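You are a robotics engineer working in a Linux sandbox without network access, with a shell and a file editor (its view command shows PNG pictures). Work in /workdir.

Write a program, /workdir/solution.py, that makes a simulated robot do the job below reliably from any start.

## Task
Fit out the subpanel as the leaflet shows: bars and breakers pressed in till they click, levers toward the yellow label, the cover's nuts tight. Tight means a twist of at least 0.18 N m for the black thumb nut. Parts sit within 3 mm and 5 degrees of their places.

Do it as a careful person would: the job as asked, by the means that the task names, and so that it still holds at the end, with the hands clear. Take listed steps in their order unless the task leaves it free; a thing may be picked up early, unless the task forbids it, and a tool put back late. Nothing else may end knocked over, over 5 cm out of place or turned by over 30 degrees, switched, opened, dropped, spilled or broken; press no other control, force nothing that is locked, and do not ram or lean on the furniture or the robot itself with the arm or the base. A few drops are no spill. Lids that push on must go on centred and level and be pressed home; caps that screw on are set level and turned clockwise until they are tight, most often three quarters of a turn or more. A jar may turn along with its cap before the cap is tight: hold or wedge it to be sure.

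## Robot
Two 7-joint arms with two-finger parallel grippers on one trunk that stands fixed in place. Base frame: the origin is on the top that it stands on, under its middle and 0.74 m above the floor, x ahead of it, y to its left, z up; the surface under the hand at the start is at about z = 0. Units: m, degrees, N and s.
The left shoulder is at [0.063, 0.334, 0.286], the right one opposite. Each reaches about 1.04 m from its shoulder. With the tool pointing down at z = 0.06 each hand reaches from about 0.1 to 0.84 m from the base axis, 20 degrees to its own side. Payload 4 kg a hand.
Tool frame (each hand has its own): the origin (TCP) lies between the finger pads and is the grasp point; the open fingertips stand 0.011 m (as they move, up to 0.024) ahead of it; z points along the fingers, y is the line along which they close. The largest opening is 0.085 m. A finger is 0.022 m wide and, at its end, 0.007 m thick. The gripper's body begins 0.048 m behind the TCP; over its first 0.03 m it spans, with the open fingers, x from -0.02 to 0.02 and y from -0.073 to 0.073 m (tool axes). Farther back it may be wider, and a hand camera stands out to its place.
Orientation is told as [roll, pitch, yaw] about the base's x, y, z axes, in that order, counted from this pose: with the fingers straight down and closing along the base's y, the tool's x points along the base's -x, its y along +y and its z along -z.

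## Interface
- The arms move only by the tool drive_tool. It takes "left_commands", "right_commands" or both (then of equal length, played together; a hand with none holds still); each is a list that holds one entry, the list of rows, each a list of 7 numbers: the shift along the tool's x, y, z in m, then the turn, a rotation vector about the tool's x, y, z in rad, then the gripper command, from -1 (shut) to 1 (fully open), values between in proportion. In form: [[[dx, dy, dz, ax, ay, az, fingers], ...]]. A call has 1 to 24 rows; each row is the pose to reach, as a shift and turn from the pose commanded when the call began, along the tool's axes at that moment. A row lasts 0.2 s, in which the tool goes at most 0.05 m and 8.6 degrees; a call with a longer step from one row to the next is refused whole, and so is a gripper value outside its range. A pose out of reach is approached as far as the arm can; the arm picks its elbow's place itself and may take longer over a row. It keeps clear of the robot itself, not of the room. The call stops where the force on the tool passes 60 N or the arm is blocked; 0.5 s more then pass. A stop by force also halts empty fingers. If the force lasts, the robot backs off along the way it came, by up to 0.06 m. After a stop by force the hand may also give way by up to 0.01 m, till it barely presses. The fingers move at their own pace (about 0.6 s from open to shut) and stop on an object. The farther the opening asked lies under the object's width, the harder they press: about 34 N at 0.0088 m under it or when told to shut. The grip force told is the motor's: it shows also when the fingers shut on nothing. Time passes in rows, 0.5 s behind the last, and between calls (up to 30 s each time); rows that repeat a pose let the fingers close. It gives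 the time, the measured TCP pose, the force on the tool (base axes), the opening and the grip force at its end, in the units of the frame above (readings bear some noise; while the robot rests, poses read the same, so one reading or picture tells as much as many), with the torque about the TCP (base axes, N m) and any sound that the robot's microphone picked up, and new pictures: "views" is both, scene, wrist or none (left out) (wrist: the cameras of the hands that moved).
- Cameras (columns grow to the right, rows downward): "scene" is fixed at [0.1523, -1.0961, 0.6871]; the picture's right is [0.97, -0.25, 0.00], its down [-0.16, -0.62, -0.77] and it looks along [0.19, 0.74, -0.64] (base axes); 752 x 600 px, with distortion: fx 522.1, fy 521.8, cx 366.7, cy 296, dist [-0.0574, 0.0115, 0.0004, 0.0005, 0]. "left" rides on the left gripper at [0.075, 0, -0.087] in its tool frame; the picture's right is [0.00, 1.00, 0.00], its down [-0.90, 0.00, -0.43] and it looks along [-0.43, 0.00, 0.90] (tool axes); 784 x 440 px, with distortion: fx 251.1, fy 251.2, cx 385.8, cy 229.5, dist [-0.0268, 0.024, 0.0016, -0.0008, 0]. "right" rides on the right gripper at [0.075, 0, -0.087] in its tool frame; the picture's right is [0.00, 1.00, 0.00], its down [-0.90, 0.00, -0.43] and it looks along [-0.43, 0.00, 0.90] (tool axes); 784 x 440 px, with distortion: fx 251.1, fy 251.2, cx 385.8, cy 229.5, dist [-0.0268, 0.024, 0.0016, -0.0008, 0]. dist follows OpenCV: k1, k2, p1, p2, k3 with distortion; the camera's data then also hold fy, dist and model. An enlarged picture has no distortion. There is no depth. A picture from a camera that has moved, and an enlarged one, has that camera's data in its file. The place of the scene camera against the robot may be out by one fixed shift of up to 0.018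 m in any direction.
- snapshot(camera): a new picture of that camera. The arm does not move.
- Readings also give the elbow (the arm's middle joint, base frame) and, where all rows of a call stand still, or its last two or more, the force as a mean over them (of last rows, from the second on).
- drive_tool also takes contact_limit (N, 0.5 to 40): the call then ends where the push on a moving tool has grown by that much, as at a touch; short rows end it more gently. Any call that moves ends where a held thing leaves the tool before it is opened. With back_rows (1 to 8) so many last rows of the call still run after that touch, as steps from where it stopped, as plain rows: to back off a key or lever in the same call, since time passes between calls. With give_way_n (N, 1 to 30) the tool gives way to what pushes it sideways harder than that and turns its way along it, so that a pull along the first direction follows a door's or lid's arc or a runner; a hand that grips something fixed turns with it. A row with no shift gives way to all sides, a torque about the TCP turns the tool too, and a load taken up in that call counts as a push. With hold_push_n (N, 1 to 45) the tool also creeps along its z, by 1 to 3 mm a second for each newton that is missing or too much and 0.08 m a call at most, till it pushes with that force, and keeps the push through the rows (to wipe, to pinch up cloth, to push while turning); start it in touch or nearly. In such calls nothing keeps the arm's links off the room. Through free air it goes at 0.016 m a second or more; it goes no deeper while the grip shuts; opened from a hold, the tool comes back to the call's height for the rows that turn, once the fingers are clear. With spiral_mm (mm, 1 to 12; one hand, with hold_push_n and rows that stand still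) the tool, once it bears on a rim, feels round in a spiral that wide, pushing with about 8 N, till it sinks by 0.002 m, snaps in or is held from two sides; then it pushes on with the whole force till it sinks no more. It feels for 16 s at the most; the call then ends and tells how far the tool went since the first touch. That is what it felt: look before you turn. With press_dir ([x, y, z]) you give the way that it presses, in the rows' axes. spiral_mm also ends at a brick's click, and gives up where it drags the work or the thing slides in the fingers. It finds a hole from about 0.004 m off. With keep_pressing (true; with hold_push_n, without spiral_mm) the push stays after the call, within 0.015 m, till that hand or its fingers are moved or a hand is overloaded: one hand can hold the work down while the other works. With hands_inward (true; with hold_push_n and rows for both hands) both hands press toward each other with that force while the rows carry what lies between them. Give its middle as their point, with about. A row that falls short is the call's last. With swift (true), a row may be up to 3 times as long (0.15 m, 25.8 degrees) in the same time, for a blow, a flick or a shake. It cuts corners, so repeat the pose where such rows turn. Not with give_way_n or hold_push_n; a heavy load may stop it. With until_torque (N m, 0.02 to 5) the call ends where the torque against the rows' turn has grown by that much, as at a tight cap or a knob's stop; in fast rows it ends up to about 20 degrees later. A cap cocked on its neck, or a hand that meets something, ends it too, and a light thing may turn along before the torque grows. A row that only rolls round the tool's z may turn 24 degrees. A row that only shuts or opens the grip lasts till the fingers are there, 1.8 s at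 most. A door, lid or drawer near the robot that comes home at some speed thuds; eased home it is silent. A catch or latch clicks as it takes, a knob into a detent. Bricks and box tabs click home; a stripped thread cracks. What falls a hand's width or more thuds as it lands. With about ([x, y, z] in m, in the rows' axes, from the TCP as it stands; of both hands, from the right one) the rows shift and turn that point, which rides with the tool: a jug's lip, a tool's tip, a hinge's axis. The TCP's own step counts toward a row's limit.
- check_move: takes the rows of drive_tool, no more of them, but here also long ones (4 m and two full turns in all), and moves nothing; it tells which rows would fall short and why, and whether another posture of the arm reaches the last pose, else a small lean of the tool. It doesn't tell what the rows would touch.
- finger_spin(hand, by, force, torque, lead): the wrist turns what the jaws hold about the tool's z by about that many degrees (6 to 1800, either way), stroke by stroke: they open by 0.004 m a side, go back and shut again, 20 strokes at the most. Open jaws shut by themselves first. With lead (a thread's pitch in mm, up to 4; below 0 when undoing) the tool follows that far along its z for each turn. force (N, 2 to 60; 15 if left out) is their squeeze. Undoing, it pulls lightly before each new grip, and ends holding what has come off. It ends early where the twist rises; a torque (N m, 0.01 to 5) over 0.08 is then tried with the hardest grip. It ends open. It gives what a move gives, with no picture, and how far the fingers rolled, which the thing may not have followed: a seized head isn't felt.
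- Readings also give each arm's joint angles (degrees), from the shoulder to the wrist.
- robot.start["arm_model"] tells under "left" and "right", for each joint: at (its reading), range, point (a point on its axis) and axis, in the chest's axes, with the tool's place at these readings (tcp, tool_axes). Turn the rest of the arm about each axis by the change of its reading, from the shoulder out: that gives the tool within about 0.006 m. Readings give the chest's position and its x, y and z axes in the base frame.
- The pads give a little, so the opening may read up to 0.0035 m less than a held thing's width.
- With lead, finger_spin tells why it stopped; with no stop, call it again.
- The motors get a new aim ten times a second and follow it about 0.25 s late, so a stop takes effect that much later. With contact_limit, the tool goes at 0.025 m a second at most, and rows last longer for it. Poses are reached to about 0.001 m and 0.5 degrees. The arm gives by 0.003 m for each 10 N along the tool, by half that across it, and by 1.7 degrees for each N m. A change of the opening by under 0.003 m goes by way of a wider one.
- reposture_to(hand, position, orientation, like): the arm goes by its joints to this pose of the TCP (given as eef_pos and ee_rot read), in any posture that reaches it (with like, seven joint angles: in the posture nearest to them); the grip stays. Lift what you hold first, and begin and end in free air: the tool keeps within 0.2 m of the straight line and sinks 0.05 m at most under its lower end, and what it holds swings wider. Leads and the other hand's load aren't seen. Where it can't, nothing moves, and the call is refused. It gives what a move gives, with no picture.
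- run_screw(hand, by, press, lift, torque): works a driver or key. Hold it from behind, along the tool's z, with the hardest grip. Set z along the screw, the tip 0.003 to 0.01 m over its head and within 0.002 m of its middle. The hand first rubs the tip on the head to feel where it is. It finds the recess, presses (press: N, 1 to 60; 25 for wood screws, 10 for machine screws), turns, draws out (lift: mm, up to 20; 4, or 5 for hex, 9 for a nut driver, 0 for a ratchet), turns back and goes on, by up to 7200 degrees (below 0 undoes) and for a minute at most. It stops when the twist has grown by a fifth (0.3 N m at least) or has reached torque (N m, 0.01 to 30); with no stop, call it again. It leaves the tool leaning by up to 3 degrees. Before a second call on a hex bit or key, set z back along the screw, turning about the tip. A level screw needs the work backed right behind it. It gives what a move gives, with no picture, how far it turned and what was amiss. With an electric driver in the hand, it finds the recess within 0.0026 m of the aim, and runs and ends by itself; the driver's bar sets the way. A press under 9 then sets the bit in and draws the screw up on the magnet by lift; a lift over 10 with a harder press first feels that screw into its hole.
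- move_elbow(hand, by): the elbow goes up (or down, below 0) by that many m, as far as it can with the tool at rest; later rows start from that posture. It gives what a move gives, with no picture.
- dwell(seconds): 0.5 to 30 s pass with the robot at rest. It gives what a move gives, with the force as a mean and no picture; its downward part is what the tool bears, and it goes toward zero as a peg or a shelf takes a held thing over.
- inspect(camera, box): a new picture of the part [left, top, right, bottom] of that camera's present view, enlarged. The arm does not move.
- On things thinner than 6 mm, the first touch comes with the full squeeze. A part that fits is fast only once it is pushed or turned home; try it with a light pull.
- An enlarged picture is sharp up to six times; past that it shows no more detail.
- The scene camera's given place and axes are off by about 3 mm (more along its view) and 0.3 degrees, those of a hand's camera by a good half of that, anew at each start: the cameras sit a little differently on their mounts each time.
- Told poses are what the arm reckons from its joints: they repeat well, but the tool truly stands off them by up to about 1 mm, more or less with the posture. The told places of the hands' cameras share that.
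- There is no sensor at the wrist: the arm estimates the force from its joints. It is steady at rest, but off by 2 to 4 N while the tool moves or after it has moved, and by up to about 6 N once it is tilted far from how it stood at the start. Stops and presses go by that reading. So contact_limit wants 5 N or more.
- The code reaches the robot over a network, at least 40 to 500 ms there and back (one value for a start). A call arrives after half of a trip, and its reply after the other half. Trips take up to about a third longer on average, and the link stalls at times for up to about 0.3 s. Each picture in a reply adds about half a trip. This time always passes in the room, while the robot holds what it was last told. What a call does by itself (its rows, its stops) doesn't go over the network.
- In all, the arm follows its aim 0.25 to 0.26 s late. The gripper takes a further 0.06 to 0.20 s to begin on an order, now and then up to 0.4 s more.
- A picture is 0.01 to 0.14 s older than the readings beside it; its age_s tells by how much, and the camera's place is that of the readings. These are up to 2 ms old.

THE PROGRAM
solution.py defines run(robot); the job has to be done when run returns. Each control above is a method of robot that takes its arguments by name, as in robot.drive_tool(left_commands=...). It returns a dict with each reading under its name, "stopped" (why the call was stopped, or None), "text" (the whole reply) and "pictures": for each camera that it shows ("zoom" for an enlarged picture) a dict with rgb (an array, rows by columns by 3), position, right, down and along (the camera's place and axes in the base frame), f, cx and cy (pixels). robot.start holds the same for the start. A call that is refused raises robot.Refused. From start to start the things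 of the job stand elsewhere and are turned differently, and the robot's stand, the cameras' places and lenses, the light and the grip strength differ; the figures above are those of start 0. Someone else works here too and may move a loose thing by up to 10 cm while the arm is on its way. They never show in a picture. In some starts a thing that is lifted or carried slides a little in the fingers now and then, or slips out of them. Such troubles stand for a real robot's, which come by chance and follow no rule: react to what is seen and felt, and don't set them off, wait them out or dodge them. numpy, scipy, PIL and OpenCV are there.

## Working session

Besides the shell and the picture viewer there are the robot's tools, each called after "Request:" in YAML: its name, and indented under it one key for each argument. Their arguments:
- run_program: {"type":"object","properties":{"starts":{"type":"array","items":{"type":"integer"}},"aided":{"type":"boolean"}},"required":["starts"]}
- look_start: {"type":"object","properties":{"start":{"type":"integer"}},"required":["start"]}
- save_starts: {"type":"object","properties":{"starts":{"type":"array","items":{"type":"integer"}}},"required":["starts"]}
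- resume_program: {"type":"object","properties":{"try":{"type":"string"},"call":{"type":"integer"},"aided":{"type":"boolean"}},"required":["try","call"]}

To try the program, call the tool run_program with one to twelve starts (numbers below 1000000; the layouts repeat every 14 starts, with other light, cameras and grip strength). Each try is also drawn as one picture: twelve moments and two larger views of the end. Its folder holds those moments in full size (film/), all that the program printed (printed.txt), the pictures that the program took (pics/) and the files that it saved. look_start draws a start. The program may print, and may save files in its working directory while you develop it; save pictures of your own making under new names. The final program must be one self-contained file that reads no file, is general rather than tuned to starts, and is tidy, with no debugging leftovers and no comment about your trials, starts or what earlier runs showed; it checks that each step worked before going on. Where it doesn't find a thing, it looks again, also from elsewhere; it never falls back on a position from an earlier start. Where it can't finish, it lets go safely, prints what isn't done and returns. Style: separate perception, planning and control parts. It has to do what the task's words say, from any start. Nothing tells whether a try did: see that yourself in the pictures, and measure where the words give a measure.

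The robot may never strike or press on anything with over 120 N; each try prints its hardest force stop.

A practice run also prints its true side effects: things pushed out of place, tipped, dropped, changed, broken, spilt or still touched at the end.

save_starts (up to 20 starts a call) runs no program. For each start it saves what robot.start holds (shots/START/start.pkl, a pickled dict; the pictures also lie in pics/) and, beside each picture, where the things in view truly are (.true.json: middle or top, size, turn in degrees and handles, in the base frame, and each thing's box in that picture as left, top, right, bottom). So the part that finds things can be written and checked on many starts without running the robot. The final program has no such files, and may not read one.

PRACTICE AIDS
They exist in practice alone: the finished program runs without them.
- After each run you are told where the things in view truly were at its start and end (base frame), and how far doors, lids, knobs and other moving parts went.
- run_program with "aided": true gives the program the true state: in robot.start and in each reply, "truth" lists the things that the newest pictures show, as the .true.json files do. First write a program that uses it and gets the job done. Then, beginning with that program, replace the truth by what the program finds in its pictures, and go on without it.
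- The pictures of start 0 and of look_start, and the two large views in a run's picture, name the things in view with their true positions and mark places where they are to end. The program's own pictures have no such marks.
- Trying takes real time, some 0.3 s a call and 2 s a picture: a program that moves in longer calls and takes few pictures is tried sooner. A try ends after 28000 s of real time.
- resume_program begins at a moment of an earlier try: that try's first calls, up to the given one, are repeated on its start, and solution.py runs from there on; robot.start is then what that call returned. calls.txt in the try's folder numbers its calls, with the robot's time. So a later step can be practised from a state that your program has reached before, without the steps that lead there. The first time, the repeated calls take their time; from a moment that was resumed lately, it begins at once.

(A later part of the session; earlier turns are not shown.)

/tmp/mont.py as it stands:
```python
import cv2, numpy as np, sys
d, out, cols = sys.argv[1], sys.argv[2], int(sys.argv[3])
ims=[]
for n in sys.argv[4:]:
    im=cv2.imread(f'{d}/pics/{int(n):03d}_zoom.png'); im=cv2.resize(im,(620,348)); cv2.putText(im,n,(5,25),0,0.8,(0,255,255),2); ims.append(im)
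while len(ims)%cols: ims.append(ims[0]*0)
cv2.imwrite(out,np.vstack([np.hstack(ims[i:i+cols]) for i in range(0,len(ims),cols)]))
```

View /tmp/a.png

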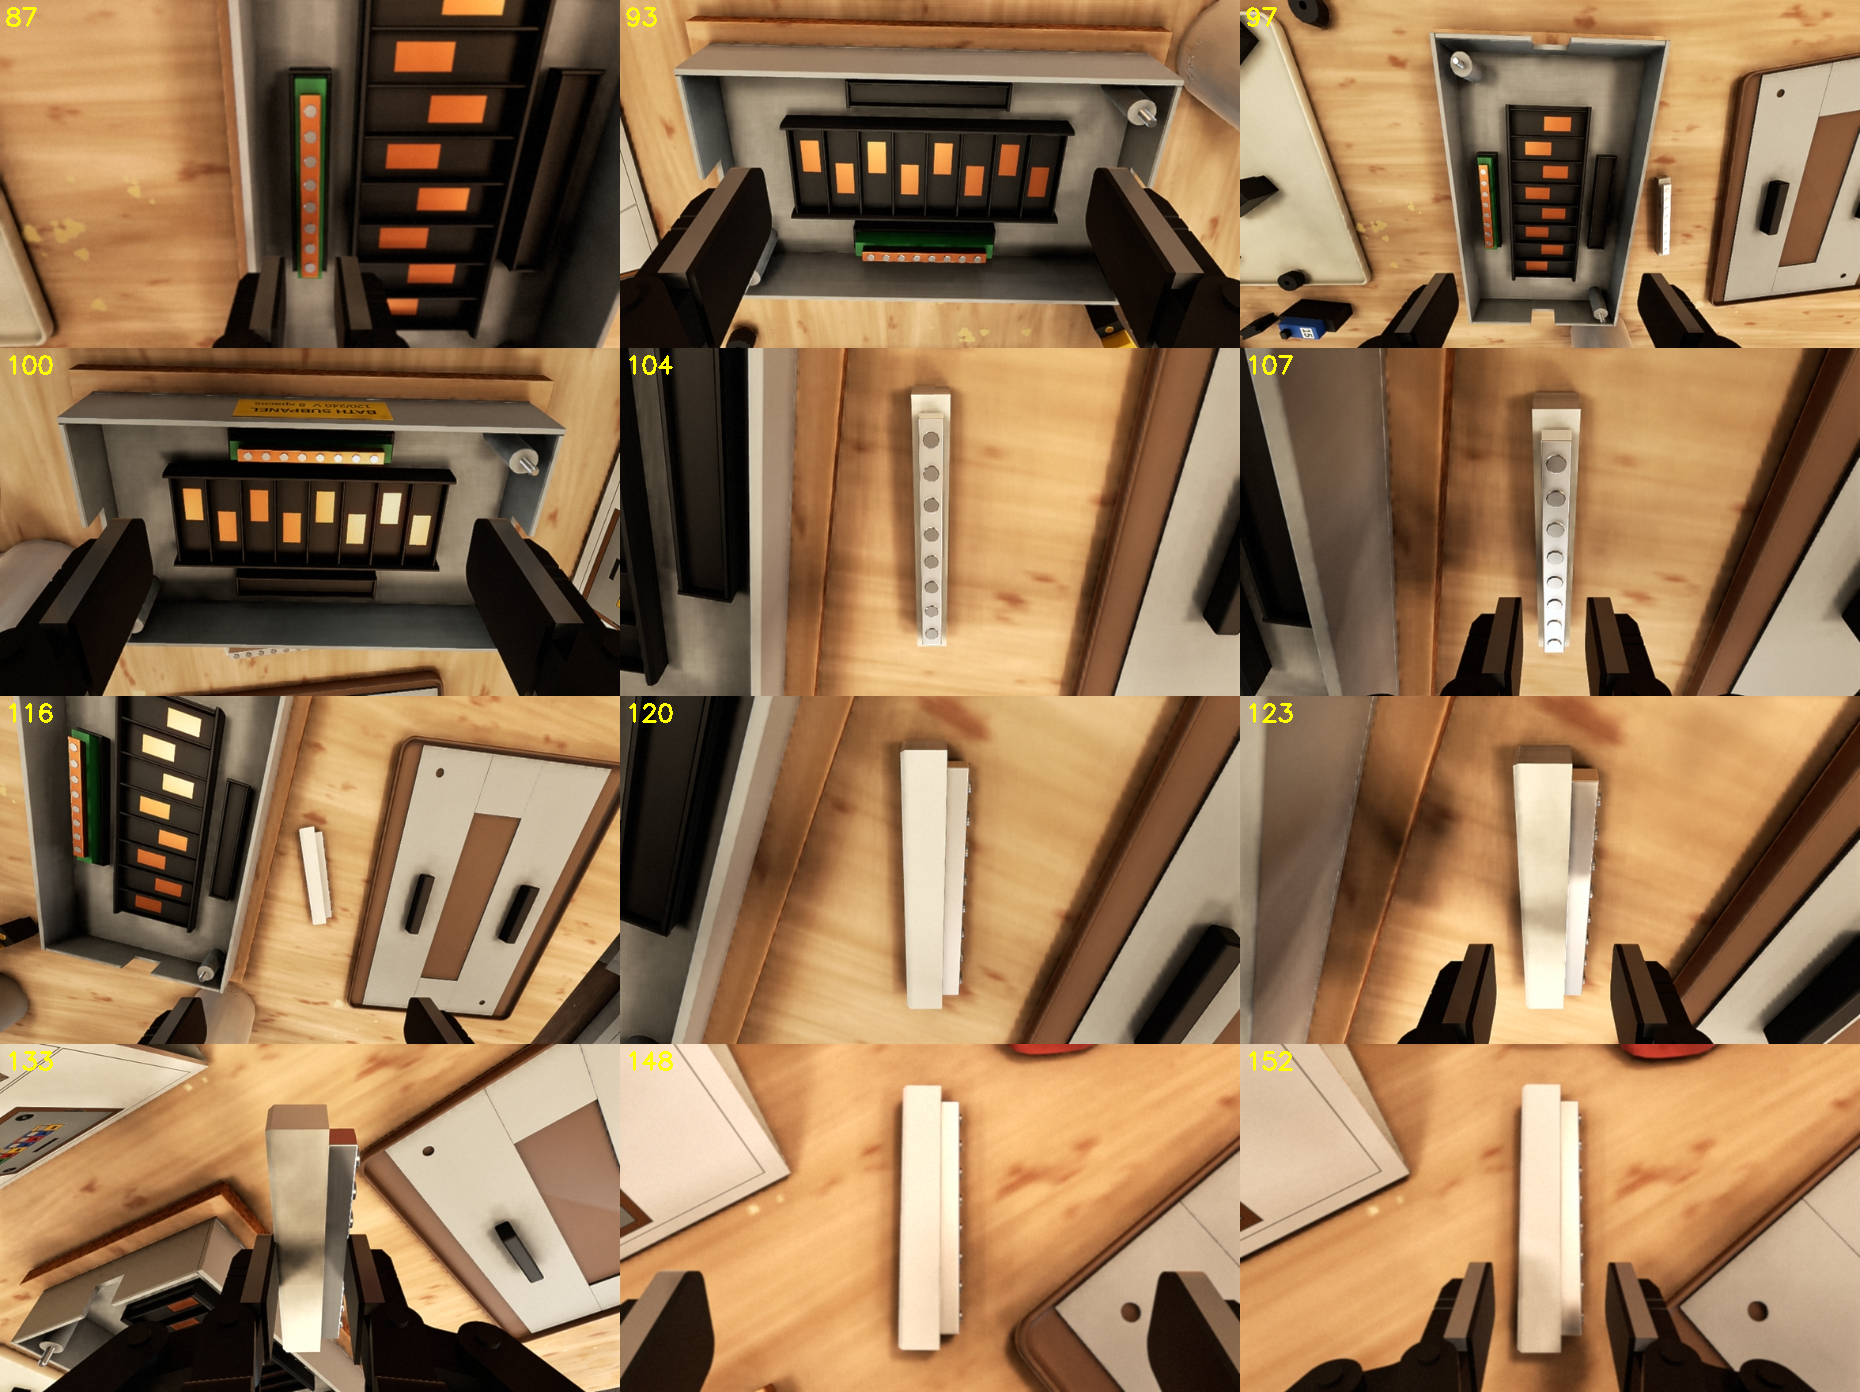

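View /tmp/b.png

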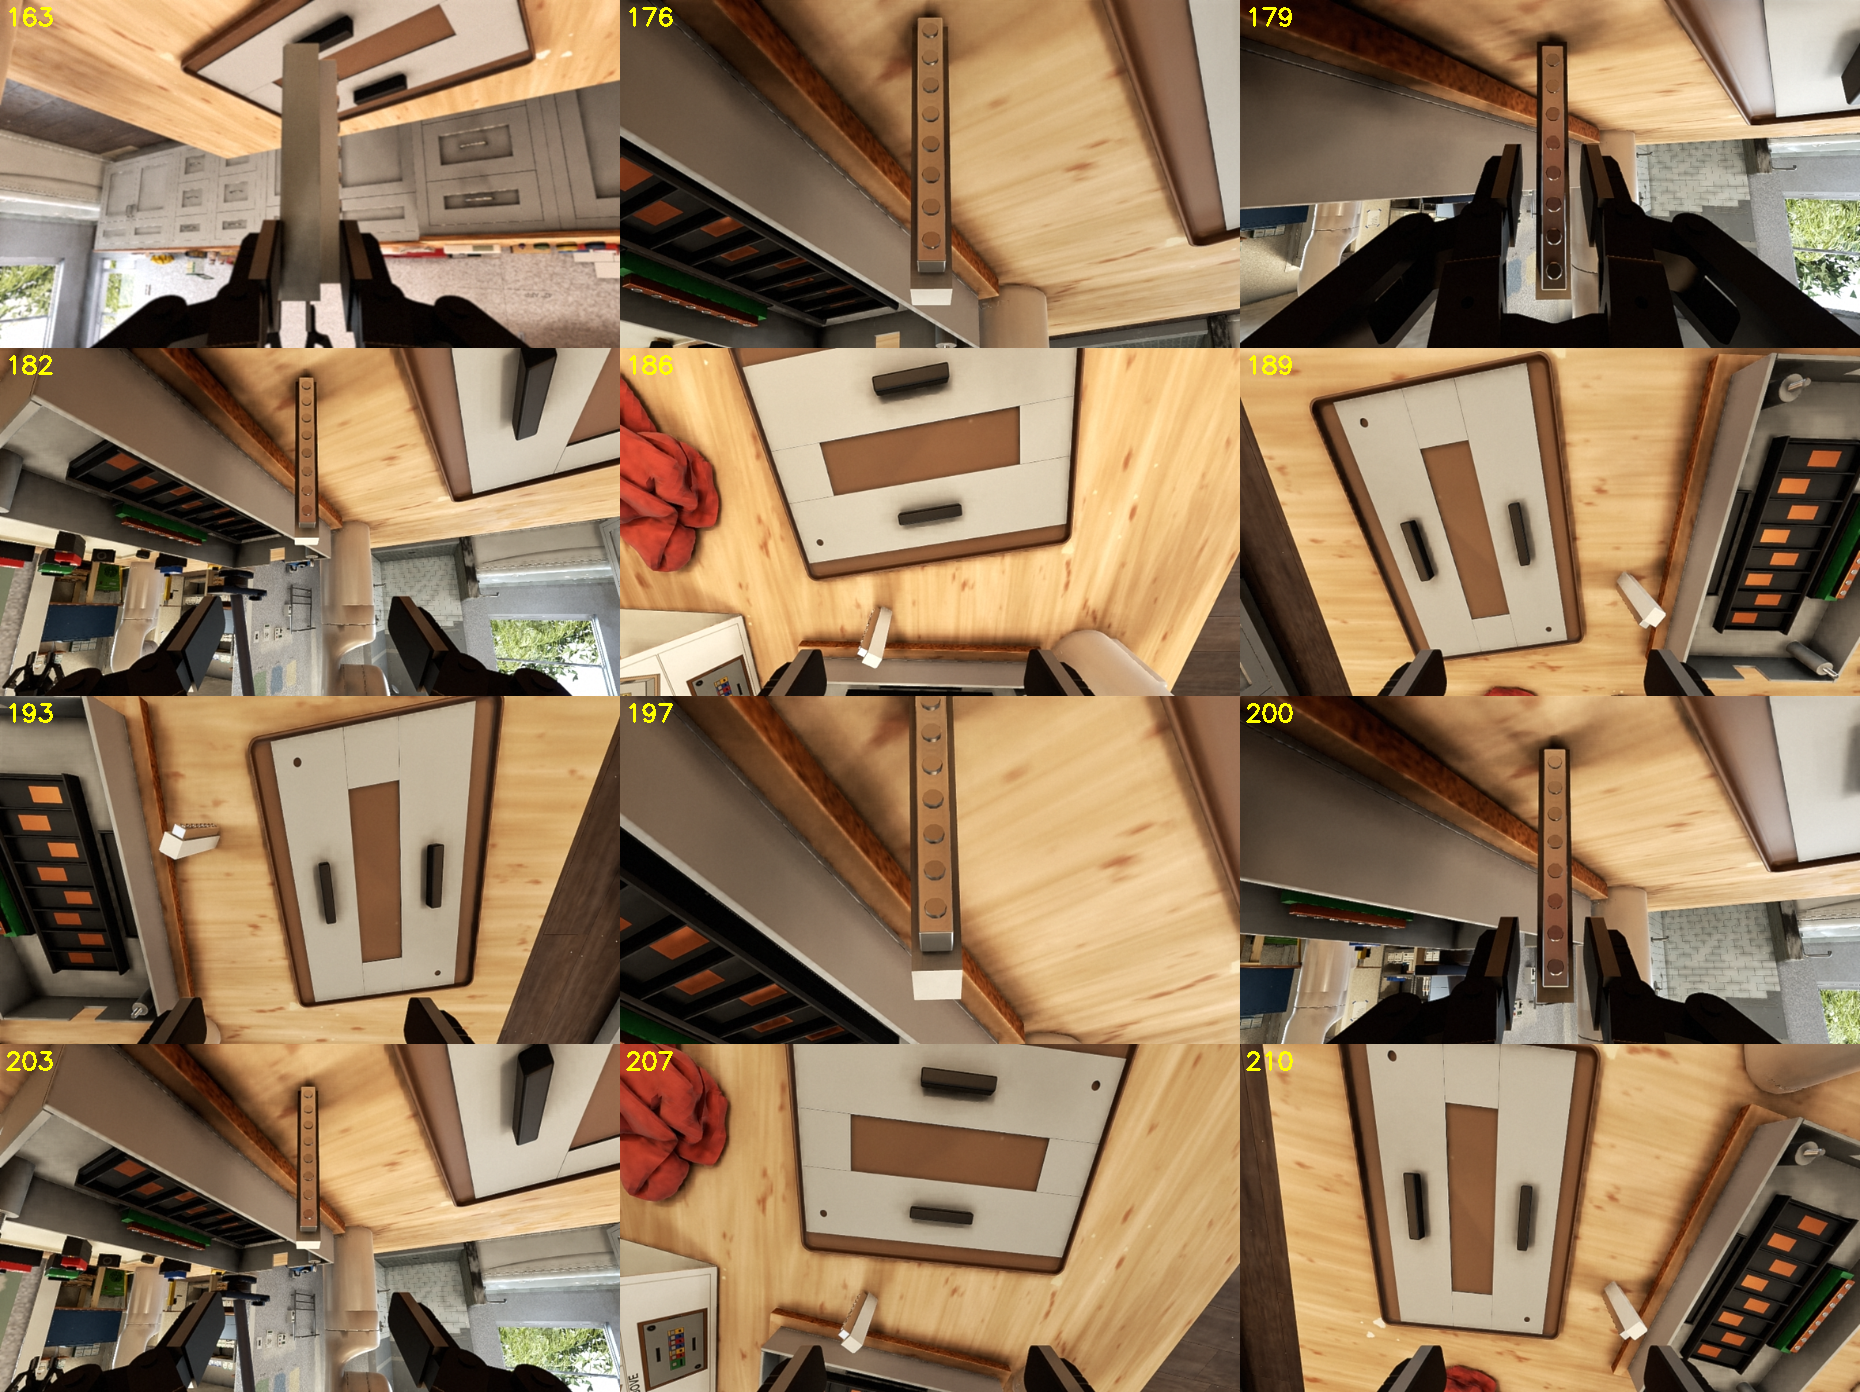

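```bash
cd /workdir; ls dev; cat runs/034_start88/pics/179_zoom.json; sed -n 1,400p dev/mock.py
```

```text
base.py
build.py
crops.py
dims.py
dims2.py
dims3.py
dims4.py
dims5.py
ed.py
held.py
held2.py
held3.py
held4.py
lib.py
mock.py
mont.py
rec.py
resume.py
t_find.py
t_plan.py
tf.sh
tri.py
v1.py
v10.py
v11.py
v12.py
v13.py
v14.py
v15.py
v16.py
v17.py
v2.py
v20.py
v21.py
v22.py
v23.py
v24.py
v25.py
v26.py
v27.py
v28.py
v29.py
v3.py
v30.py
v31.py
v4.py
v5.py
v6.py
v7.py
v8.py
v9.py
wrap.py
x1.py
x10.py
x11.py
x12.py
x13.py
x14.py
x15.py
x16.py
x17.py
x2.py
x3.py
x4.py
x5.py
x6.py
x7.py
x8.py
x9.py
x_survey.py
xn.py
xp.py
xs.py
{"position": [0.4642, -0.4671, 0.0626], "right": [-0.4816, -0.8763, 0.0023], "down": [-0.1785, 0.1006, 0.9787], "along": [-0.8579, 0.4711, -0.2049], "f": 373.3, "cx": 390.6, "cy": 150.2, "age_s": 0.04}import sys; sys.path.insert(0, '/workdir/dev')
from lib import *
LEAF = {0:(0.672,-0.202,-86),1:(0.681,0.111,-90),2:(0.674,0.192,-86),3:(0.59,0.168,-89),4:(0.639,-0.199,-92),5:(0.628,0.198,-88),6:(0.689,0.152,-91),7:(0.659,0.124,-82),8:(0.682,0.103,-92),9:(0.681,0.172,-92),10:(0.666,-0.181,-92),11:(0.673,0.124,-86),12:(0.675,0.117,-90),13:(0.649,0.04,-88)}
SPAN = {0:(-0.87,0.38),10:(-0.87,0.38),4:(-0.81,0.44),3:(-0.41,0.84),5:(-0.41,0.84),13:(-0.56,0.68)}
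class Refused(Exception): pass
class Mock:
    Refused = Refused
    def __init__(self, i, seed=0, trouble=0.0):
        self.rng = np.random.default_rng(seed); self.trouble = trouble
        self.start = start(i); self.t = 0; self.n = 0; self.pics = 0; self.heard = None; self.issues = []
        self.housing, self.parts = true_things(i)
        if i == 5: self.parts.append(Thing(GROMMET.shape, standing(0.093, 0.249, 0, 30), GROMMET))
        if i == 10 and sum(p.kind is NUT for p in self.parts) < 2: self.parts.append(Thing(NUT.shape, standing(0.155, 0.088, 0, 0), NUT))
        x, y, yaw = LEAF[i]; p = leaflet_pose(0, 0, yaw); m = carry(p, LEAFLET.middle)
        self.leaflet = Thing(LEAFLET, leaflet_pose(x - m[0], y - m[1], yaw)); self.span = SPAN.get(i, (-0.46, 0.78))
        self.label = Thing(Shape([box('yellow', 100, (-97.4, -97.1), (33, 61))]), self.housing.pose)
        cover = [p for p in self.parts if p.kind is COVER][0]
        self.tray = Thing(Shape([box('board', 330, 250, (-4, -0.2))]), cover.pose.copy())
        self.chain = {s: Chain(self.start, s) for s in ('left', 'right')}
        self.q = {s: np.radians(self.start[s + '_joint angles']) for s in self.chain}
        self.tool = {s: self.chain[s].forward(self.q[s])[0] for s in self.chain}
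        self.w = {s: FULL_OPENING for s in self.chain}; self.held = {s: None for s in self.chain}
        self.err = {s: self.rng.normal(size=6) * spreads(1.8, 1.8, 2.5, .2, .2, .2) for s in self.chain}
        self.seated = []; self.done = {}
    def note(self, s):
        if s not in self.issues: self.issues.append(s); print('   !! t=%.0f' % self.t, s)
    def reply(self, stopped=None, **extra):
        r = dict(stopped=stopped, time_s=self.t, text='', **extra); self.n += 1
        if self.heard: r['heard'] = self.heard; self.heard = None
        for s, T in self.tool.items():
            r.update({s + '_eef_pos': T[:3, 3].round(4).tolist(), s + '_ee_rot': Rotation.from_matrix(T[:3, :3] @ TOOL_DOWN).as_euler('xyz', degrees=True).round(1).tolist(),
                      s + '_gripper_width': self.w[s], s + '_joint angles': np.degrees(self.q[s]).tolist(), s + '_force': [0, 0, 0], s + '_ft_torque': [0, 0, 0], s + '_finger_force': 0})
        return r
    def things(self): return [self.housing, self.leaflet, self.tray, Thing(MAST_FOOT, np.eye(4)), *self.parts]
    def seat_of(self, part):
        for k, o in STEPS:
            d = inverse(self.housing.pose @ frame(np.array(o) * MM)) @ part.pose
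            if k is part.kind and np.linalg.norm(d[:2, 3]) < 1.2 * MM and tilt_of(d) < 3 and min(yaw_gap(yaw_of(d), t) for t in k.turns) < (16 if k is NUT else 1.5): return d
    def touch(self, s):
        pts = hand_points(self.tool[s], self.w[s]); h = self.held[s]
        def hit(pts, skip, depth):
            if pts[:, 2].min() < -depth: return 'table'
            for t in self.things():
                if t in skip or np.linalg.norm(t.middle - self.tool[s][:3, 3]) > t.shape.radius + 0.25: continue
                loc = carry(inverse(t.pose), pts); loc = loc[(np.abs(loc - t.shape.middle) < t.shape.size / 2).all(1)]
                if len(loc) and t.shape.gap(loc).min() < -depth: return t.kind.name if t.kind else 'housing' if t is self.housing else 'leaflet/tray'
        r = hit(pts, [h[0]] if h else [], 0.8 * MM)
        if r: return 'hand on ' + r
        if h:
            d = self.seat_of(h[0])
            if d is not None:
                if d[2, 3] < h[0].kind.thread + 1 * MM and h[0].kind.clicks and h[0] not in self.seated: self.heard = 'snap'; self.seated.append(h[0])
                return 'seat' if d[2, 3] < h[0].kind.thread else None
            r = hit(carry(h[0].pose, h[0].shape.points), [h[0]], 0.3 * MM)
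            return r and 'part on ' + r
    def put(self, s, T):
        self.tool[s] = T
        if self.held[s]: self.held[s][0].pose = T @ self.held[s][1]
    def drop(self, s):
        part = self.held[s][0]; self.held[s] = None
        if self.seat_of(part) is not None and self.seat_of(part)[2, 3] < 8 * MM: self.done[part] = self.t; return
        low = part.level
        if low > 0.008 or min(abs(tilt_of(part.pose) - tilt_of(r)) for r in part.kind.rests) > 8:
            self.note('dropped %s from %.3f' % (part.kind.name, low))
            if np.abs(carry(inverse(self.housing.pose), part.middle)[:2] / (0.16, 0.1)).max() < 1:
                at = part.middle[:2] + self.rng.normal(size=2) * 0.015
                tilt = frame(axes=rotation(self.rng.normal(size=3) * 0.12 * (part.kind is not COVER)))
                rest = part.kind.rests[self.rng.integers(len(part.kind.rests)) if part.kind.lead_in != 5 * MM else self.rng.choice([0, 3, 3])]
                pose = standing(*at, 0, yaw_of(part.pose) + self.rng.normal() * 15) @ tilt @ rest
                for z in np.arange(0.13, -0.02, -0.001):
                    pts = carry(shift(z=z) @ pose, part.shape.points)
                    if pts[:, 2].min() < 0 or any(t is not part and t.shape.gap(carry(inverse(t.pose), pts)).min() < 0.0006 for t in self.things()): break
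                    part.pose = shift(z=z) @ pose
                print('      lies in the housing at', fmt(inverse(self.housing.pose) @ part.pose), fmt(part.pose)); return
            for k in range(500):
                part.pose = standing(*(part.middle[:2] * (k == 0) + (k > 0) * self.tool[s][:2, 3] + self.rng.normal(size=2) * (0.02 + k * 0.0005)), 0, self.rng.uniform(0, 360)) @ (part.kind.rests[self.rng.integers(len(part.kind.rests))] if part.kind.lead_in != 5 * MM else part.kind.rests[self.rng.choice([0, 3, 3])])
                pts = carry(part.pose, part.shape.points)
                if 0.18 < part.middle[0] < 0.5 and all(t is part or t.shape.gap(carry(inverse(t.pose), pts)).min() > 0.01 for t in self.things()): break
            print('      lies at', fmt(part.pose))
    def fingers(self, s, w):
        if self.held[s]:
            if w > self.w[s] + 1 * MM: self.drop(s)
            else: return
        if w < self.w[s]:
            T = self.tool[s]
            for p in self.parts:
                g = np.stack(np.meshgrid(np.arange(-11, 11.1, 2), np.arange(-43, 43, 0.25), np.arange(-12, 0.1, 2), indexing='ij'), -1).reshape(-1, 3) * MM
                if np.linalg.norm(p.middle - T[:3, 3]) > 0.1: continue
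                g = g[np.abs(g[:, 1]) < self.w[s] / 2] + [0, 0, fingertip(min(self.w[s], 0.05)) - 0.7 * MM]
                y = g[p.shape.gap(carry(inverse(p.pose) @ T, g)) < 0, 1]
                if len(y) and y.max() - y.min() > w:
                    hold = shift(y=-(y.max() + y.min()) / 2) @ inverse(T) @ p.pose
                    self.held[s] = (p, inverse(T) @ p.pose if p in self.done else hold); self.w[s] = y.max() - y.min(); self.put(s, T); return
        self.w[s] = w
    def drive_tool(self, views, left_commands=None, right_commands=None, contact_limit=None, until_torque=None):
        s = 'left' if left_commands else 'right'; rows = (left_commands or right_commands)[0]; assert 1 <= len(rows) <= 24
        T0 = self.tool[s]; self.t += 0.8
        for r in rows:
            self.fingers(s, (r[6] + 1) / 2 * FULL_OPENING)
            T = T0 @ frame(r[:3], rotation(r[3:6])); A = self.tool[s]; D = inverse(A) @ T
            roll = distance(A, T) < 1e-5 and tilt_of(D) < 0.01
            if distance(A, T) > 0.05 or angle_between(A, T) > (24 if roll else 8.6): raise Refused('step too long %s' % fmt(D))
            self.t += max(0.2, distance(A, T) / 0.025 if contact_limit else 0)
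            if self.held[s] and self.held[s][0] in self.done and self.held[s][0].kind is NUT:
                nut = self.held[s][0]; d = self.seat_of(nut); deg = -yaw_of(T @ inverse(A))
                off = np.linalg.norm((T @ self.held[s][1] - nut.pose)[:2, 3])
                if d is None or off > 0.0015: self.note('stroke off centre %.1f' % (off / MM))
                if d is not None and d[2, 3] < 0 and deg > 1: self.w[s] = 0.026 + 0.001 * self.rng.random(); deg = 0
                nut.pose = shift(z=-deg / 360 * MM) @ nut.pose @ turn('z', -deg); self.tool[s] = T; self.held[s] = nut, inverse(T) @ nut.pose
            else:
              for u in np.linspace(0, 1, 2 + int(distance(A, T) / (0.0005 if contact_limit and distance(A, T) < 0.002 else 0.003)))[1:]:
                B = self.tool[s]; self.put(s, blend(A, T, u)); c = self.touch(s) if self.tool[s][2, 3] <= B[2, 3] + 1e-5 and distance(A, T) > 1e-5 else None
                if c:
                    if c not in ('seat', 'part on table') or not contact_limit: self.note('%s (limit %s)' % (c, contact_limit))
                    self.put(s, B); return self.reply('force')
            q = self.chain[s].solve(T, self.q[s], 0.02)
            if q is None: self.note('no ik in drive')
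            else: self.q[s] = q
        return self.reply()
    def finger_spin(self, hand, by, force, torque, lead):
        self.t += 6; self.w[hand] = 0.04
        nut = min(self.parts, key=lambda p: np.linalg.norm(p.middle - self.tool[hand][:3, 3])); d = self.seat_of(nut)
        return self.reply('the twist rose to the torque asked for' if d is not None and d[2, 3] < 0 else None)
    def reposture_to(self, hand, position, orientation, like):
        a, b = self.q[hand], np.radians(like); self.t += travel([a, b]); slip = self.held[hand] and self.rng.random() < self.trouble and self.held[hand][0].kind is not COVER
        if self.held[hand] and self.rng.random() < self.trouble:
            p, h = self.held[hand]; tw = self.rng.normal(size=6) * spreads(2, 0, 2, 0, 3, 0); self.held[hand] = p, frame(tw[:3], rotation(tw[3:])) @ h; self.note('slid %s' % fmt(frame(tw[:3], rotation(tw[3:]))))
        for u in np.linspace(0, 1, 8):
            self.q[hand] = a + u * (b - a); self.put(hand, self.chain[hand].forward(self.q[hand])[0])
            c = self.touch(hand)
            if c: self.note('reposture: ' + c)
            if slip and u > 0.1: self.drop(hand); self.w[hand] = 0; return self.reply('it left the tool')
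        if not self.held[hand] and self.tool[hand][2, 3] < 0.2 and self.rng.random() < self.trouble:
            p = min(self.parts, key=lambda p: np.linalg.norm(p.middle - self.tool[hand][:3, 3]))
            old = p.pose
            for k in range(30 if p not in self.done and p.kind is not COVER else 0):
                p.pose = shift(*self.rng.uniform(-0.07, 0.07, 2)) @ old @ turn('z', self.rng.uniform(-40, 40) * (tilt_of(old) < 5)); pts = carry(p.pose, p.shape.points)
                if p.middle[0] > 0.14 and all(t is p or t.shape.gap(carry(inverse(t.pose), pts)).min() > 0.012 for t in self.things()): self.note('moved %s to %s' % (p.kind.name, fmt(p.pose))); break
                p.pose = old
        return self.reply()
    def inspect(self, camera, box):
        self.pics += 1; self.t += 0.15
        z = 784 / (box[2] - box[0]); f = 251.1 * z; c = (np.array([385.8, 229.5]) - box[:2]) * z
        told = self.tool[camera] @ CAMERA_ON_TOOL; cam = nudged(told, self.err[camera], told)
        u, v = np.meshgrid(np.arange(784), np.arange(440)); rays = unit(np.stack([(u - c[0]) / f, (v - c[1]) / f, 1 + 0 * u], -1).reshape(-1, 3)) @ cam[:3, :3].T
        bodies = [(t.shape, t.pose) for t in self.things() + [self.label]] + [(gripper_shape(round(self.w[camera] / MM), camera=False), self.tool[camera])]
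        eye = cam[:3, 3]
        def mat(r): return np.concatenate([cast(bodies, eye, r[k:k + 20000])[1] for k in range(0, len(r), 20000)])
        R = rays.reshape(440, 784, 3); m = mat(R[1::3, 1::3].reshape(-1, 3)).reshape(147, 261).astype(np.uint8)
        edge = cv2.morphologyEx(m, cv2.MORPH_GRADIENT, np.ones((3, 3), np.uint8)) > 0
        up = lambda a: np.pad(a.repeat(3, 0).repeat(3, 1), ((0, 0), (0, 1)), 'edge')[:440]
        m, edge = up(m), up(edge); m[edge] = mat(R[edge])
        im = PALETTE[m.ravel()]; g = eye + rays * (eye[2] / np.maximum(-rays[:, 2], 1e-3))[:, None]
        im[(m.ravel() == TABLE) & ((g[:, 1] < self.span[0]) | (g[:, 1] > self.span[1]) | (g[:, 0] > 0.75))] = (90, 70, 55)
        im = cv2.GaussianBlur(im.reshape(440, 784, 3), (0, 0), 0.8) + self.rng.normal(size=(440, 784, 1)) * 2
        self.last = np.clip(im, 0, 255).astype(np.uint8)
        return self.reply(pictures={'zoom': dict(rgb=self.last, position=told[:3, 3], right=told[:3, 0], down=told[:3, 1], along=told[:3, 2], f=f, cx=c[0], cy=c[1])})
if __name__ == '__main__':
    import os
    if os.environ.get('REC'):
        import lib; d = '/workdir/runs/mock' + os.environ['REC']; os.makedirs(d, exist_ok=True); os.chdir(d); exec(open('/workdir/dev/rec.py').read(), lib.__dict__)
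    if os.environ.get('N'):
        _s0 = Fitter.do_step
        def _s(self):
            if len(STEPS) - len(self.steps) >= int(os.environ['N']): raise Trouble('enough')
            _s0(self)
        Fitter.do_step = _s
    if os.environ.get('DROP'):
        _p0 = Fitter.press; _dropped = set()
        def _p(self, seat):
            if (id(m), len(self.steps)) not in _dropped and str(len(STEPS) - len(self.steps)) in os.environ['DROP'].split(','):
                _dropped.add((id(m), len(self.steps))); self.arm.move(shift(z=0.02) @ self.arm.aim); m.drop(self.arm.side); m.w[self.arm.side] = 0; self.arm.follow([self.arm.aim]); self.check_grip()
            return _p0(self, seat)
        Fitter.press = _p
        _ff = find_fallen
        def ff(*a):
            t0 = time.time(); r = _ff(*a); print('      fallen', r and (fmt(r.pose), round(r.score, 2)), '%.1fs' % (time.time() - t0)); return r
        import lib; lib.find_fallen = ff
    _tr = Planner.transfer
    def tr(self, kind, seat):
        t0 = time.time(); t = _tr(self, kind, seat)
        print('  %4.0f' % m.t, kind.name, t and (t.arm.side, 'seat' if t.place is None else 'relay ' + fmt(t.place), 'hold %.0f cost %.0f' % (t.hold.cost, t.cost)), '%.1fs' % (time.time() - t0), flush=True)
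        return t
    Planner.transfer = tr
    for a in sys.argv[2:]:
        t0 = time.time(); print('layout', a, flush=True); m = Mock(int(a) % 14, int(a), float(sys.argv[1])); run(m)
        print('== layout', a, 'done', len(m.done), 'sim %.0f calls %d pics %d real %.0f' % (m.t, m.n, m.pics, time.time() - t0), m.issues, flush=True)
```

```bash
cd /workdir; cat dev/lib.py dev/rec.py dev/resume.py; cat dev/tf.sh; for n in 163 176 179 182 186 197 200; do cat runs/034_start88/pics/${n}_zoom.json; echo; done
```

```text
import sys, pickle, glob, json, time
sys.path.insert(0, '/workdir/dev')
from build import source
from mont import mont
exec(compile(source(), 'solution', 'exec'))
def loadp(f, fix=None):
    d = pickle.load(open(f, 'rb'))
    d['rgb'] = cv2.imdecode(d['jpg'], 1)[..., ::-1].copy()
    p = Picture(d, d['fix'] if fix is None else fix, d['tool'], d['width'])
    p.tool = d['tool']; p.side = d['side']; p.width = d['width']; p.name = f
    return p
def rundir(key): return sorted(glob.glob('/workdir/runs/*%s' % key))[-1] if not key[0].isdigit() else sorted(glob.glob('/workdir/runs/%s*' % key))[-1]
def P(key, n, fix=None): return loadp('%s/p%03d.pkl' % (rundir(key), n), fix)
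def draw(pic, bodies=(), gamma=1.0, hand=False):
    im = (255 * (pic.rgb[..., ::-1] / 255.) ** gamma).astype(np.uint8).copy()
    for i, (shape, pose) in enumerate(bodies):
        o = Outline(pic, shape, pose, [b for j, b in enumerate(bodies) if j != i])
        for p in o.pixels: cv2.circle(im, tuple(np.round(p * 8).astype(int)), 8, (0, 255, 0), -1, cv2.LINE_AA, 3)
    if hand:
        u, v = np.meshgrid(np.arange(0, 784, 2), np.arange(0, im.shape[0], 2))
        m = np.isfinite(cast(pic.hand, pic.eye, pic.rays(np.stack([u, v], -1).reshape(-1, 2)))[0]).reshape(u.shape).astype(np.uint8)
        for c in cv2.findContours(m, cv2.RETR_LIST, cv2.CHAIN_APPROX_NONE)[0]: cv2.polylines(im, [c * 2], True, (255, 0, 255))
    cv2.putText(im, pic.name.split('/')[-1][:-4], (3, 14), 0, 0.5, (255, 0, 255), 1)
    return im
def fmt(P):
    return '[%.1f %.1f %.1f | %s]' % (*(P[:3, 3] * 1000), ' '.join('%.2f' % v for v in Rotation.from_matrix(P[:3, :3]).as_euler('xyz', degrees=True)))
def truth(i):
    seen = {}
    for c in ['scene', 'left', 'right']:
        for t in json.load(open(f'/workdir/shots/{i % 14}/pics/000_{c}.true.json'))['things']:
            if 'size' in t: seen[(t['name'], tuple(t['centre']))] = t
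    return list(seen.values())
def start(i): return pickle.load(open(f'/workdir/shots/{i % 14}/start.pkl', 'rb'))
def down(x, y, z, yaw): return standing(x, y, z, yaw) @ frame(axes=TOOL_DOWN)
def survey_pics(i, n=6): return [P(('014' if i < 7 else '015') + '_start%d' % (28 + i), k) for k in range(1, n + 1)]
NAMES = {'green double breaker': DOUBLE, 'red breaker': RED, 'yellow breaker': YELLOW, 'blue breaker': BLUE, 'white neutral bar': NEUTRAL_BAR,
         'green ground bar': GROUND_BAR, 'cable grommet': GROMMET, 'black thumb nut': NUT, 'subpanel cover': COVER}
EXTRA = {10: [('black thumb nut', (0.155, 0.088, 0.011), 174)]}
def true_things(i):
    parts, housing = [], None
    for t in truth(i):
        x, y, z = t['centre']
        if t['name'] == 'subpanel housing': housing = Thing(HOUSING, standing(x, y, 0, t['yaw']))
        if t['name'] in NAMES:
            k = NAMES[t['name']]
            pose = standing(x, y, 0.004 if z - t['size'][2] / 2 > 0.0025 else 0, t['yaw'])
            if t.get('tilt', 0) > 30: pose = standing(x, y, 0.004 if t['tilt'] < 60 else 0, t['yaw'] - 90 if t['tilt'] > 60 else 19) @ k.rests[1 if t['tilt'] < 60 else 2]
            th = Thing(k.shape, pose, k); th.tilt = t.get('tilt', 0)
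            if not any(distance(th.pose, o.pose) < 0.002 and o.kind is k for o in parts): parts.append(th)
    return housing, parts


import pickle, time
_n = [0]
_calls = [0]
_link = [None]
def fmt(P):
    return '[%.1f %.1f %.1f | %s]' % (*(P[:3, 3] * 1000), ' '.join('%.1f' % v for v in Rotation.from_matrix(P[:3, :3]).as_euler('xyz', degrees=True)))
def log(*a):
    print('%4.0f c%d' % (_link[0].readings['time_s'] if _link[0] else 0, _calls[0]), *a, flush=True)
_pic0 = Arm.picture
def _picture(self, corner, size):
    p = _pic0(self, corner, size)
    _n[0] += 1
    p.number = _n[0]
    with open('p%03d.pkl' % _n[0], 'wb') as f:
        pickle.dump(dict(jpg=cv2.imencode('.webp', p.rgb[..., ::-1], [cv2.IMWRITE_WEBP_QUALITY, 96])[1], position=p.told[:3, 3], right=p.told[:3, 0], down=p.told[:3, 1], along=p.told[:3, 2], f=p.focal[0], cx=p.centre[0], cy=p.centre[1], fix=p.fix.copy(), tool=p.tool, width=self.width, side=self.side, time=self.link.readings['time_s'], state=_state()), f)
    return p
Arm.picture = _picture
_fitter = [None]
KINDS = dict(RED=RED, YELLOW=YELLOW, BLUE=BLUE, DOUBLE=DOUBLE, GROUND_BAR=GROUND_BAR, NEUTRAL_BAR=NEUTRAL_BAR, GROMMET=GROMMET, NUT=NUT, COVER=COVER)
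def _kn(k): return [n for n, v in KINDS.items() if v is k][0]
def _state():
    f = _fitter[0]; t = f.table
    return dict(housing=t.housing and t.housing.pose.copy(), leaflet=t.leaflet.pose.copy(), parts=[(_kn(p.kind), p.pose.copy()) for p in t.parts], done=len(STEPS) - len(f.steps),
                held=f.held and (_kn(f.held.kind), f.held.pose.copy()), hold=f.hold and tuple(f.hold), span=t.span, label=f.label_known, placed=f.placed,
                fix=[(a.camera_fix.copy(), a.calibrated) for a in f.arms], arm=f.arm.side)
_init0 = Fitter.__init__
def _init(self, robot):
    _init0(self, robot); _fitter[0] = self; _link[0] = self.link
Fitter.__init__ = _init
_call0 = Link.call
def _call(self, control, **a):
    try:
        r = _call0(self, control, **a)
    except Trouble as t:
        log('    REFUSED', t, a.get('like', ''), self.readings.get(a.get('hand', '') + '_joint angles')); raise
    _calls[0] += 1
    if r.get('stopped') or r.get('heard'):
        s = a.get('hand') or ('left' if 'left_commands' in a else 'right')
        log('    ', control, a.get('contact_limit', ''), 'stopped:', str(r.get('stopped'))[:70], '| heard:', r.get('heard'), '| F', r.get(s + '_force'), 'z %.1f' % (r[s + '_eef_pos'][2] / MM), 'w %.1f' % (r[s + '_gripper_width'] / MM), r.get('fingers rolled', ''))
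    return r
Link.call = _call
def _wrap(owner, name, say):
    f0 = globals()[name] if owner is None else getattr(owner, name)
    def f(*a, **k):
        t0 = time.process_time()
        r = f0(*a, **k)
        s = say(r, *a, **k)
        if s: log(s, '(%.1fs)' % (time.process_time() - t0) if time.process_time() - t0 > 1 else '')
        return r
    if owner is None: globals()[name] = f
    else: setattr(owner, name, f)
_wrap(None, 'find_housing', lambda r, *a: 'housing %s %.2f' % (fmt(r.pose), r.score))
_wrap(None, 'find_leaflet', lambda r, *a: 'leaflet %s %.2f' % (fmt(r.pose), r.score))
_wrap(None, 'find_parts', lambda r, pics, *a: 'find p%d ' % pics[-1].number + ''.join('\n        %s %s %.2f' % (t.kind.name, fmt(t.pose), t.score) for t in r))
_wrap(None, 'calibrate', lambda r, pics, *a: 'calib p%d %s %.2f fix %s %s' % (pics[-1].number, fmt(r.pose), r.score, (pics[0].fix[:3] / MM).round(1), np.degrees(pics[0].fix[3:]).round(2)))
_wrap(None, 'label_evidence', lambda r, *a: 'label %.2f' % r)
_wrap(None, 'refit_housing', lambda r, p, h, *a: '   housing p%d %s %.2f' % (p.number, fmt(inverse(h.pose) @ r.pose), r.score))
_wrap(None, 'refit_resting', lambda r, p, part, *a: '   resting p%d %s d %s %.2f' % (p.number, fmt(r.pose), fmt(inverse(part.pose) @ r.pose), r.score))
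_wrap(None, 'refit_closer', lambda r, e, p, part, *a: '   closer p%d %s d %s %.2f' % (p.number, fmt(r.pose), fmt(inverse(part.pose) @ r.pose), r.score))
_wrap(None, 'refit_held', lambda r, p, shape, taken, hold, *a: '   held p%d %s %.2f' % (p.number, fmt(r.pose @ inverse(taken)), r.score))
_wrap(Planner, 'transfer', lambda t, self, kind, seat: '== %s %s' % (kind.name, t and (t.arm.side, fmt(t.part.pose), 'seat' if t.place is None else 'relay ' + fmt(t.place), 'hold %.0f cost %.0f' % (t.hold.cost, t.cost))))
_wrap(Fitter, 'press', lambda r, self, seat: '   press %s at %s' % (r, fmt(inverse(self.table.housing.pose @ seat) @ self.arm.pose @ self.hold.pose)))
_wrap(Fitter, 'pick', lambda r, self, part, hold: '   picked w %.1f (%.1f) off %s' % (self.arm.width / MM, hold.width / MM, fmt(self.hold.pose @ inverse(hold.pose))))
_wrap(Fitter, 'seen_in_seat', lambda r, self, *a: '   in seat p%d %s' % (_n[0], fmt(r)))
_wrap(Fitter, 'look_at_seat', lambda r, self, *a: '   seat look p%d %.2f' % (_n[0], r.score))
_wrap(Planner, 'strokes', lambda s, self, *a: 'strokes %s' % (s and (s.arm.side, s.hold.lean, s.first, s.arc, round(s.cost)),))
_wrap(Arm, 'stroke', lambda r, self, poses, sq, n: '   stroke %s %d %s F%s T%s w%.1f g%.0f' % (r, n, fmt(self.pose), self.reading('force'), self.reading('ft_torque'), self.width / MM, self.reading('finger_force')))
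_adv0 = Fitter.advance
def _advance(self, *a):
    with open('state%04d.pkl' % _calls[0], 'wb') as f: pickle.dump(dict(_state(), room=self.table.room, n=_n[0], start={k: v for k, v in self.link.robot.start.items() if k != 'pictures'}), f)
    return _adv0(self, *a)
Fitter.advance = _advance
# usage: python3 resume.py STATEFILE  -> writes dev/xs.py, which defines restore(robot) -> Fitter
import sys, base64, pickle, zlib
d = pickle.load(open(sys.argv[1], 'rb'))
d['room'] = d['room'].astype('float32')
blob = base64.b64encode(zlib.compress(pickle.dumps(d))).decode()
open('/workdir/dev/xs.py', 'w').write('''

import base64, zlib, pickle
_S = pickle.loads(zlib.decompress(base64.b64decode(%r)))
def restore(robot):
    class R:
        Refused = robot.Refused
        def __getattr__(self, n): return getattr(robot, n)
    r = R(); r.start = dict(_S['start']); r.start['pictures'] = {s: dict(f=251.1, cx=385.8, cy=229.5, rgb=np.zeros((440, 784, 3), np.uint8)) for s in ('left', 'right')}
    f = Fitter(r); t = f.table
    f.link.readings.update({k: v for k, v in robot.start.items() if k not in ('arm_model', 'pictures')})
    f.link.call('dwell', seconds=0.5)
    for a, (fix, cal) in zip(f.arms, _S['fix']):
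        a.aim, a.camera_fix[:], a.calibrated = a.pose, fix, cal
        a.opening = a.width
    t.housing = Thing(HOUSING, _S['housing']); t.leaflet = Thing(LEAFLET, _S['leaflet']); t.span = _S['span']; t.room = _S['room'].astype(float)
    t.parts = [Thing(KINDS[k].shape, p, KINDS[k]) for k, p in _S['parts']]
    for kind, o in STEPS[:_S['done']]: t.housing.shape = t.housing.shape.joined(kind.shape, np.array(o) * MM)
    f.steps = list(STEPS[_S['done']:]); f.label_known = _S['label']; f.placed = _S['placed']
    f.arm = f.arms[_S['arm'] == 'right']
    if _S['hold']: f.hold = Hold(*_S['hold']); f.taken = f.hold.pose
    if _S['held']: f.held = Thing(KINDS[_S['held'][0]].shape, _S['held'][1], KINDS[_S['held'][0]]); f.arm.opening = 0
    _n[0] = _S['n']
    return f
''' % blob)
export OMP_NUM_THREADS=1
python3 dev/t_find.py 0 1 2 3 4 5 6 > /tmp/f1.txt 2>&1 &
python3 dev/t_find.py 7 8 9 10 11 12 13 > /tmp/f2.txt 2>&1
wait; cat /tmp/f1.txt /tmp/f2.txt
{"position": [0.4147, -0.2853, 0.2251], "right": [0.866, -0.4999, 0.0008], "down": [-0.1059, -0.1819, 0.9776], "along": [-0.4886, -0.8468, -0.2105], "f": 416.8, "cx": 390.7, "cy": 239.8, "age_s": 0.045}
{"position": [0.4608, -0.4691, 0.1633], "right": [-0.5015, -0.8652, 0.0023], "down": [-0.1756, 0.1043, 0.9789], "along": [-0.8472, 0.4904, -0.2043], "f": 510.2, "cx": 389.7, "cy": 471.7, "age_s": 0.025}
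{"position": [0.4642, -0.4671, 0.0626], "right": [-0.4816, -0.8763, 0.0023], "down": [-0.1785, 0.1006, 0.9787], "along": [-0.8579, 0.4711, -0.2049], "f": 373.3, "cx": 390.6, "cy": 150.2, "age_s": 0.04}
{"position": [0.4638, -0.4672, 0.1504], "right": [-0.4819, -0.8762, 0.0022], "down": [-0.1787, 0.1007, 0.9788], "along": [-0.8578, 0.4713, -0.2051], "f": 295.6, "cx": 384.9, "cy": 272.6, "age_s": 0.031}
{"position": [0.292, -0.5761, 0.3463], "right": [-1.0, -0.0026, 0.0011], "down": [-0.0019, 0.9004, 0.4349], "along": [-0.0021, 0.4349, -0.9004], "f": 358.9, "cx": 382.7, "cy": 331.1, "age_s": 0.036}
{"position": [0.4613, -0.4701, 0.1955], "right": [-0.5059, -0.8624, 0.0202], "down": [-0.1824, 0.1299, 0.9747], "along": [-0.8431, 0.4894, -0.223], "f": 654.9, "cx": 403.8, "cy": 605.3, "age_s": 0.03}
{"position": [0.4634, -0.4682, 0.0973], "right": [-0.4946, -0.8691, -0.0022], "down": [-0.2144, 0.1197, 0.9694], "along": [-0.8423, 0.4799, -0.2454], "f": 411.7, "cx": 390.7, "cy": 244.6, "age_s": 0.041}
```

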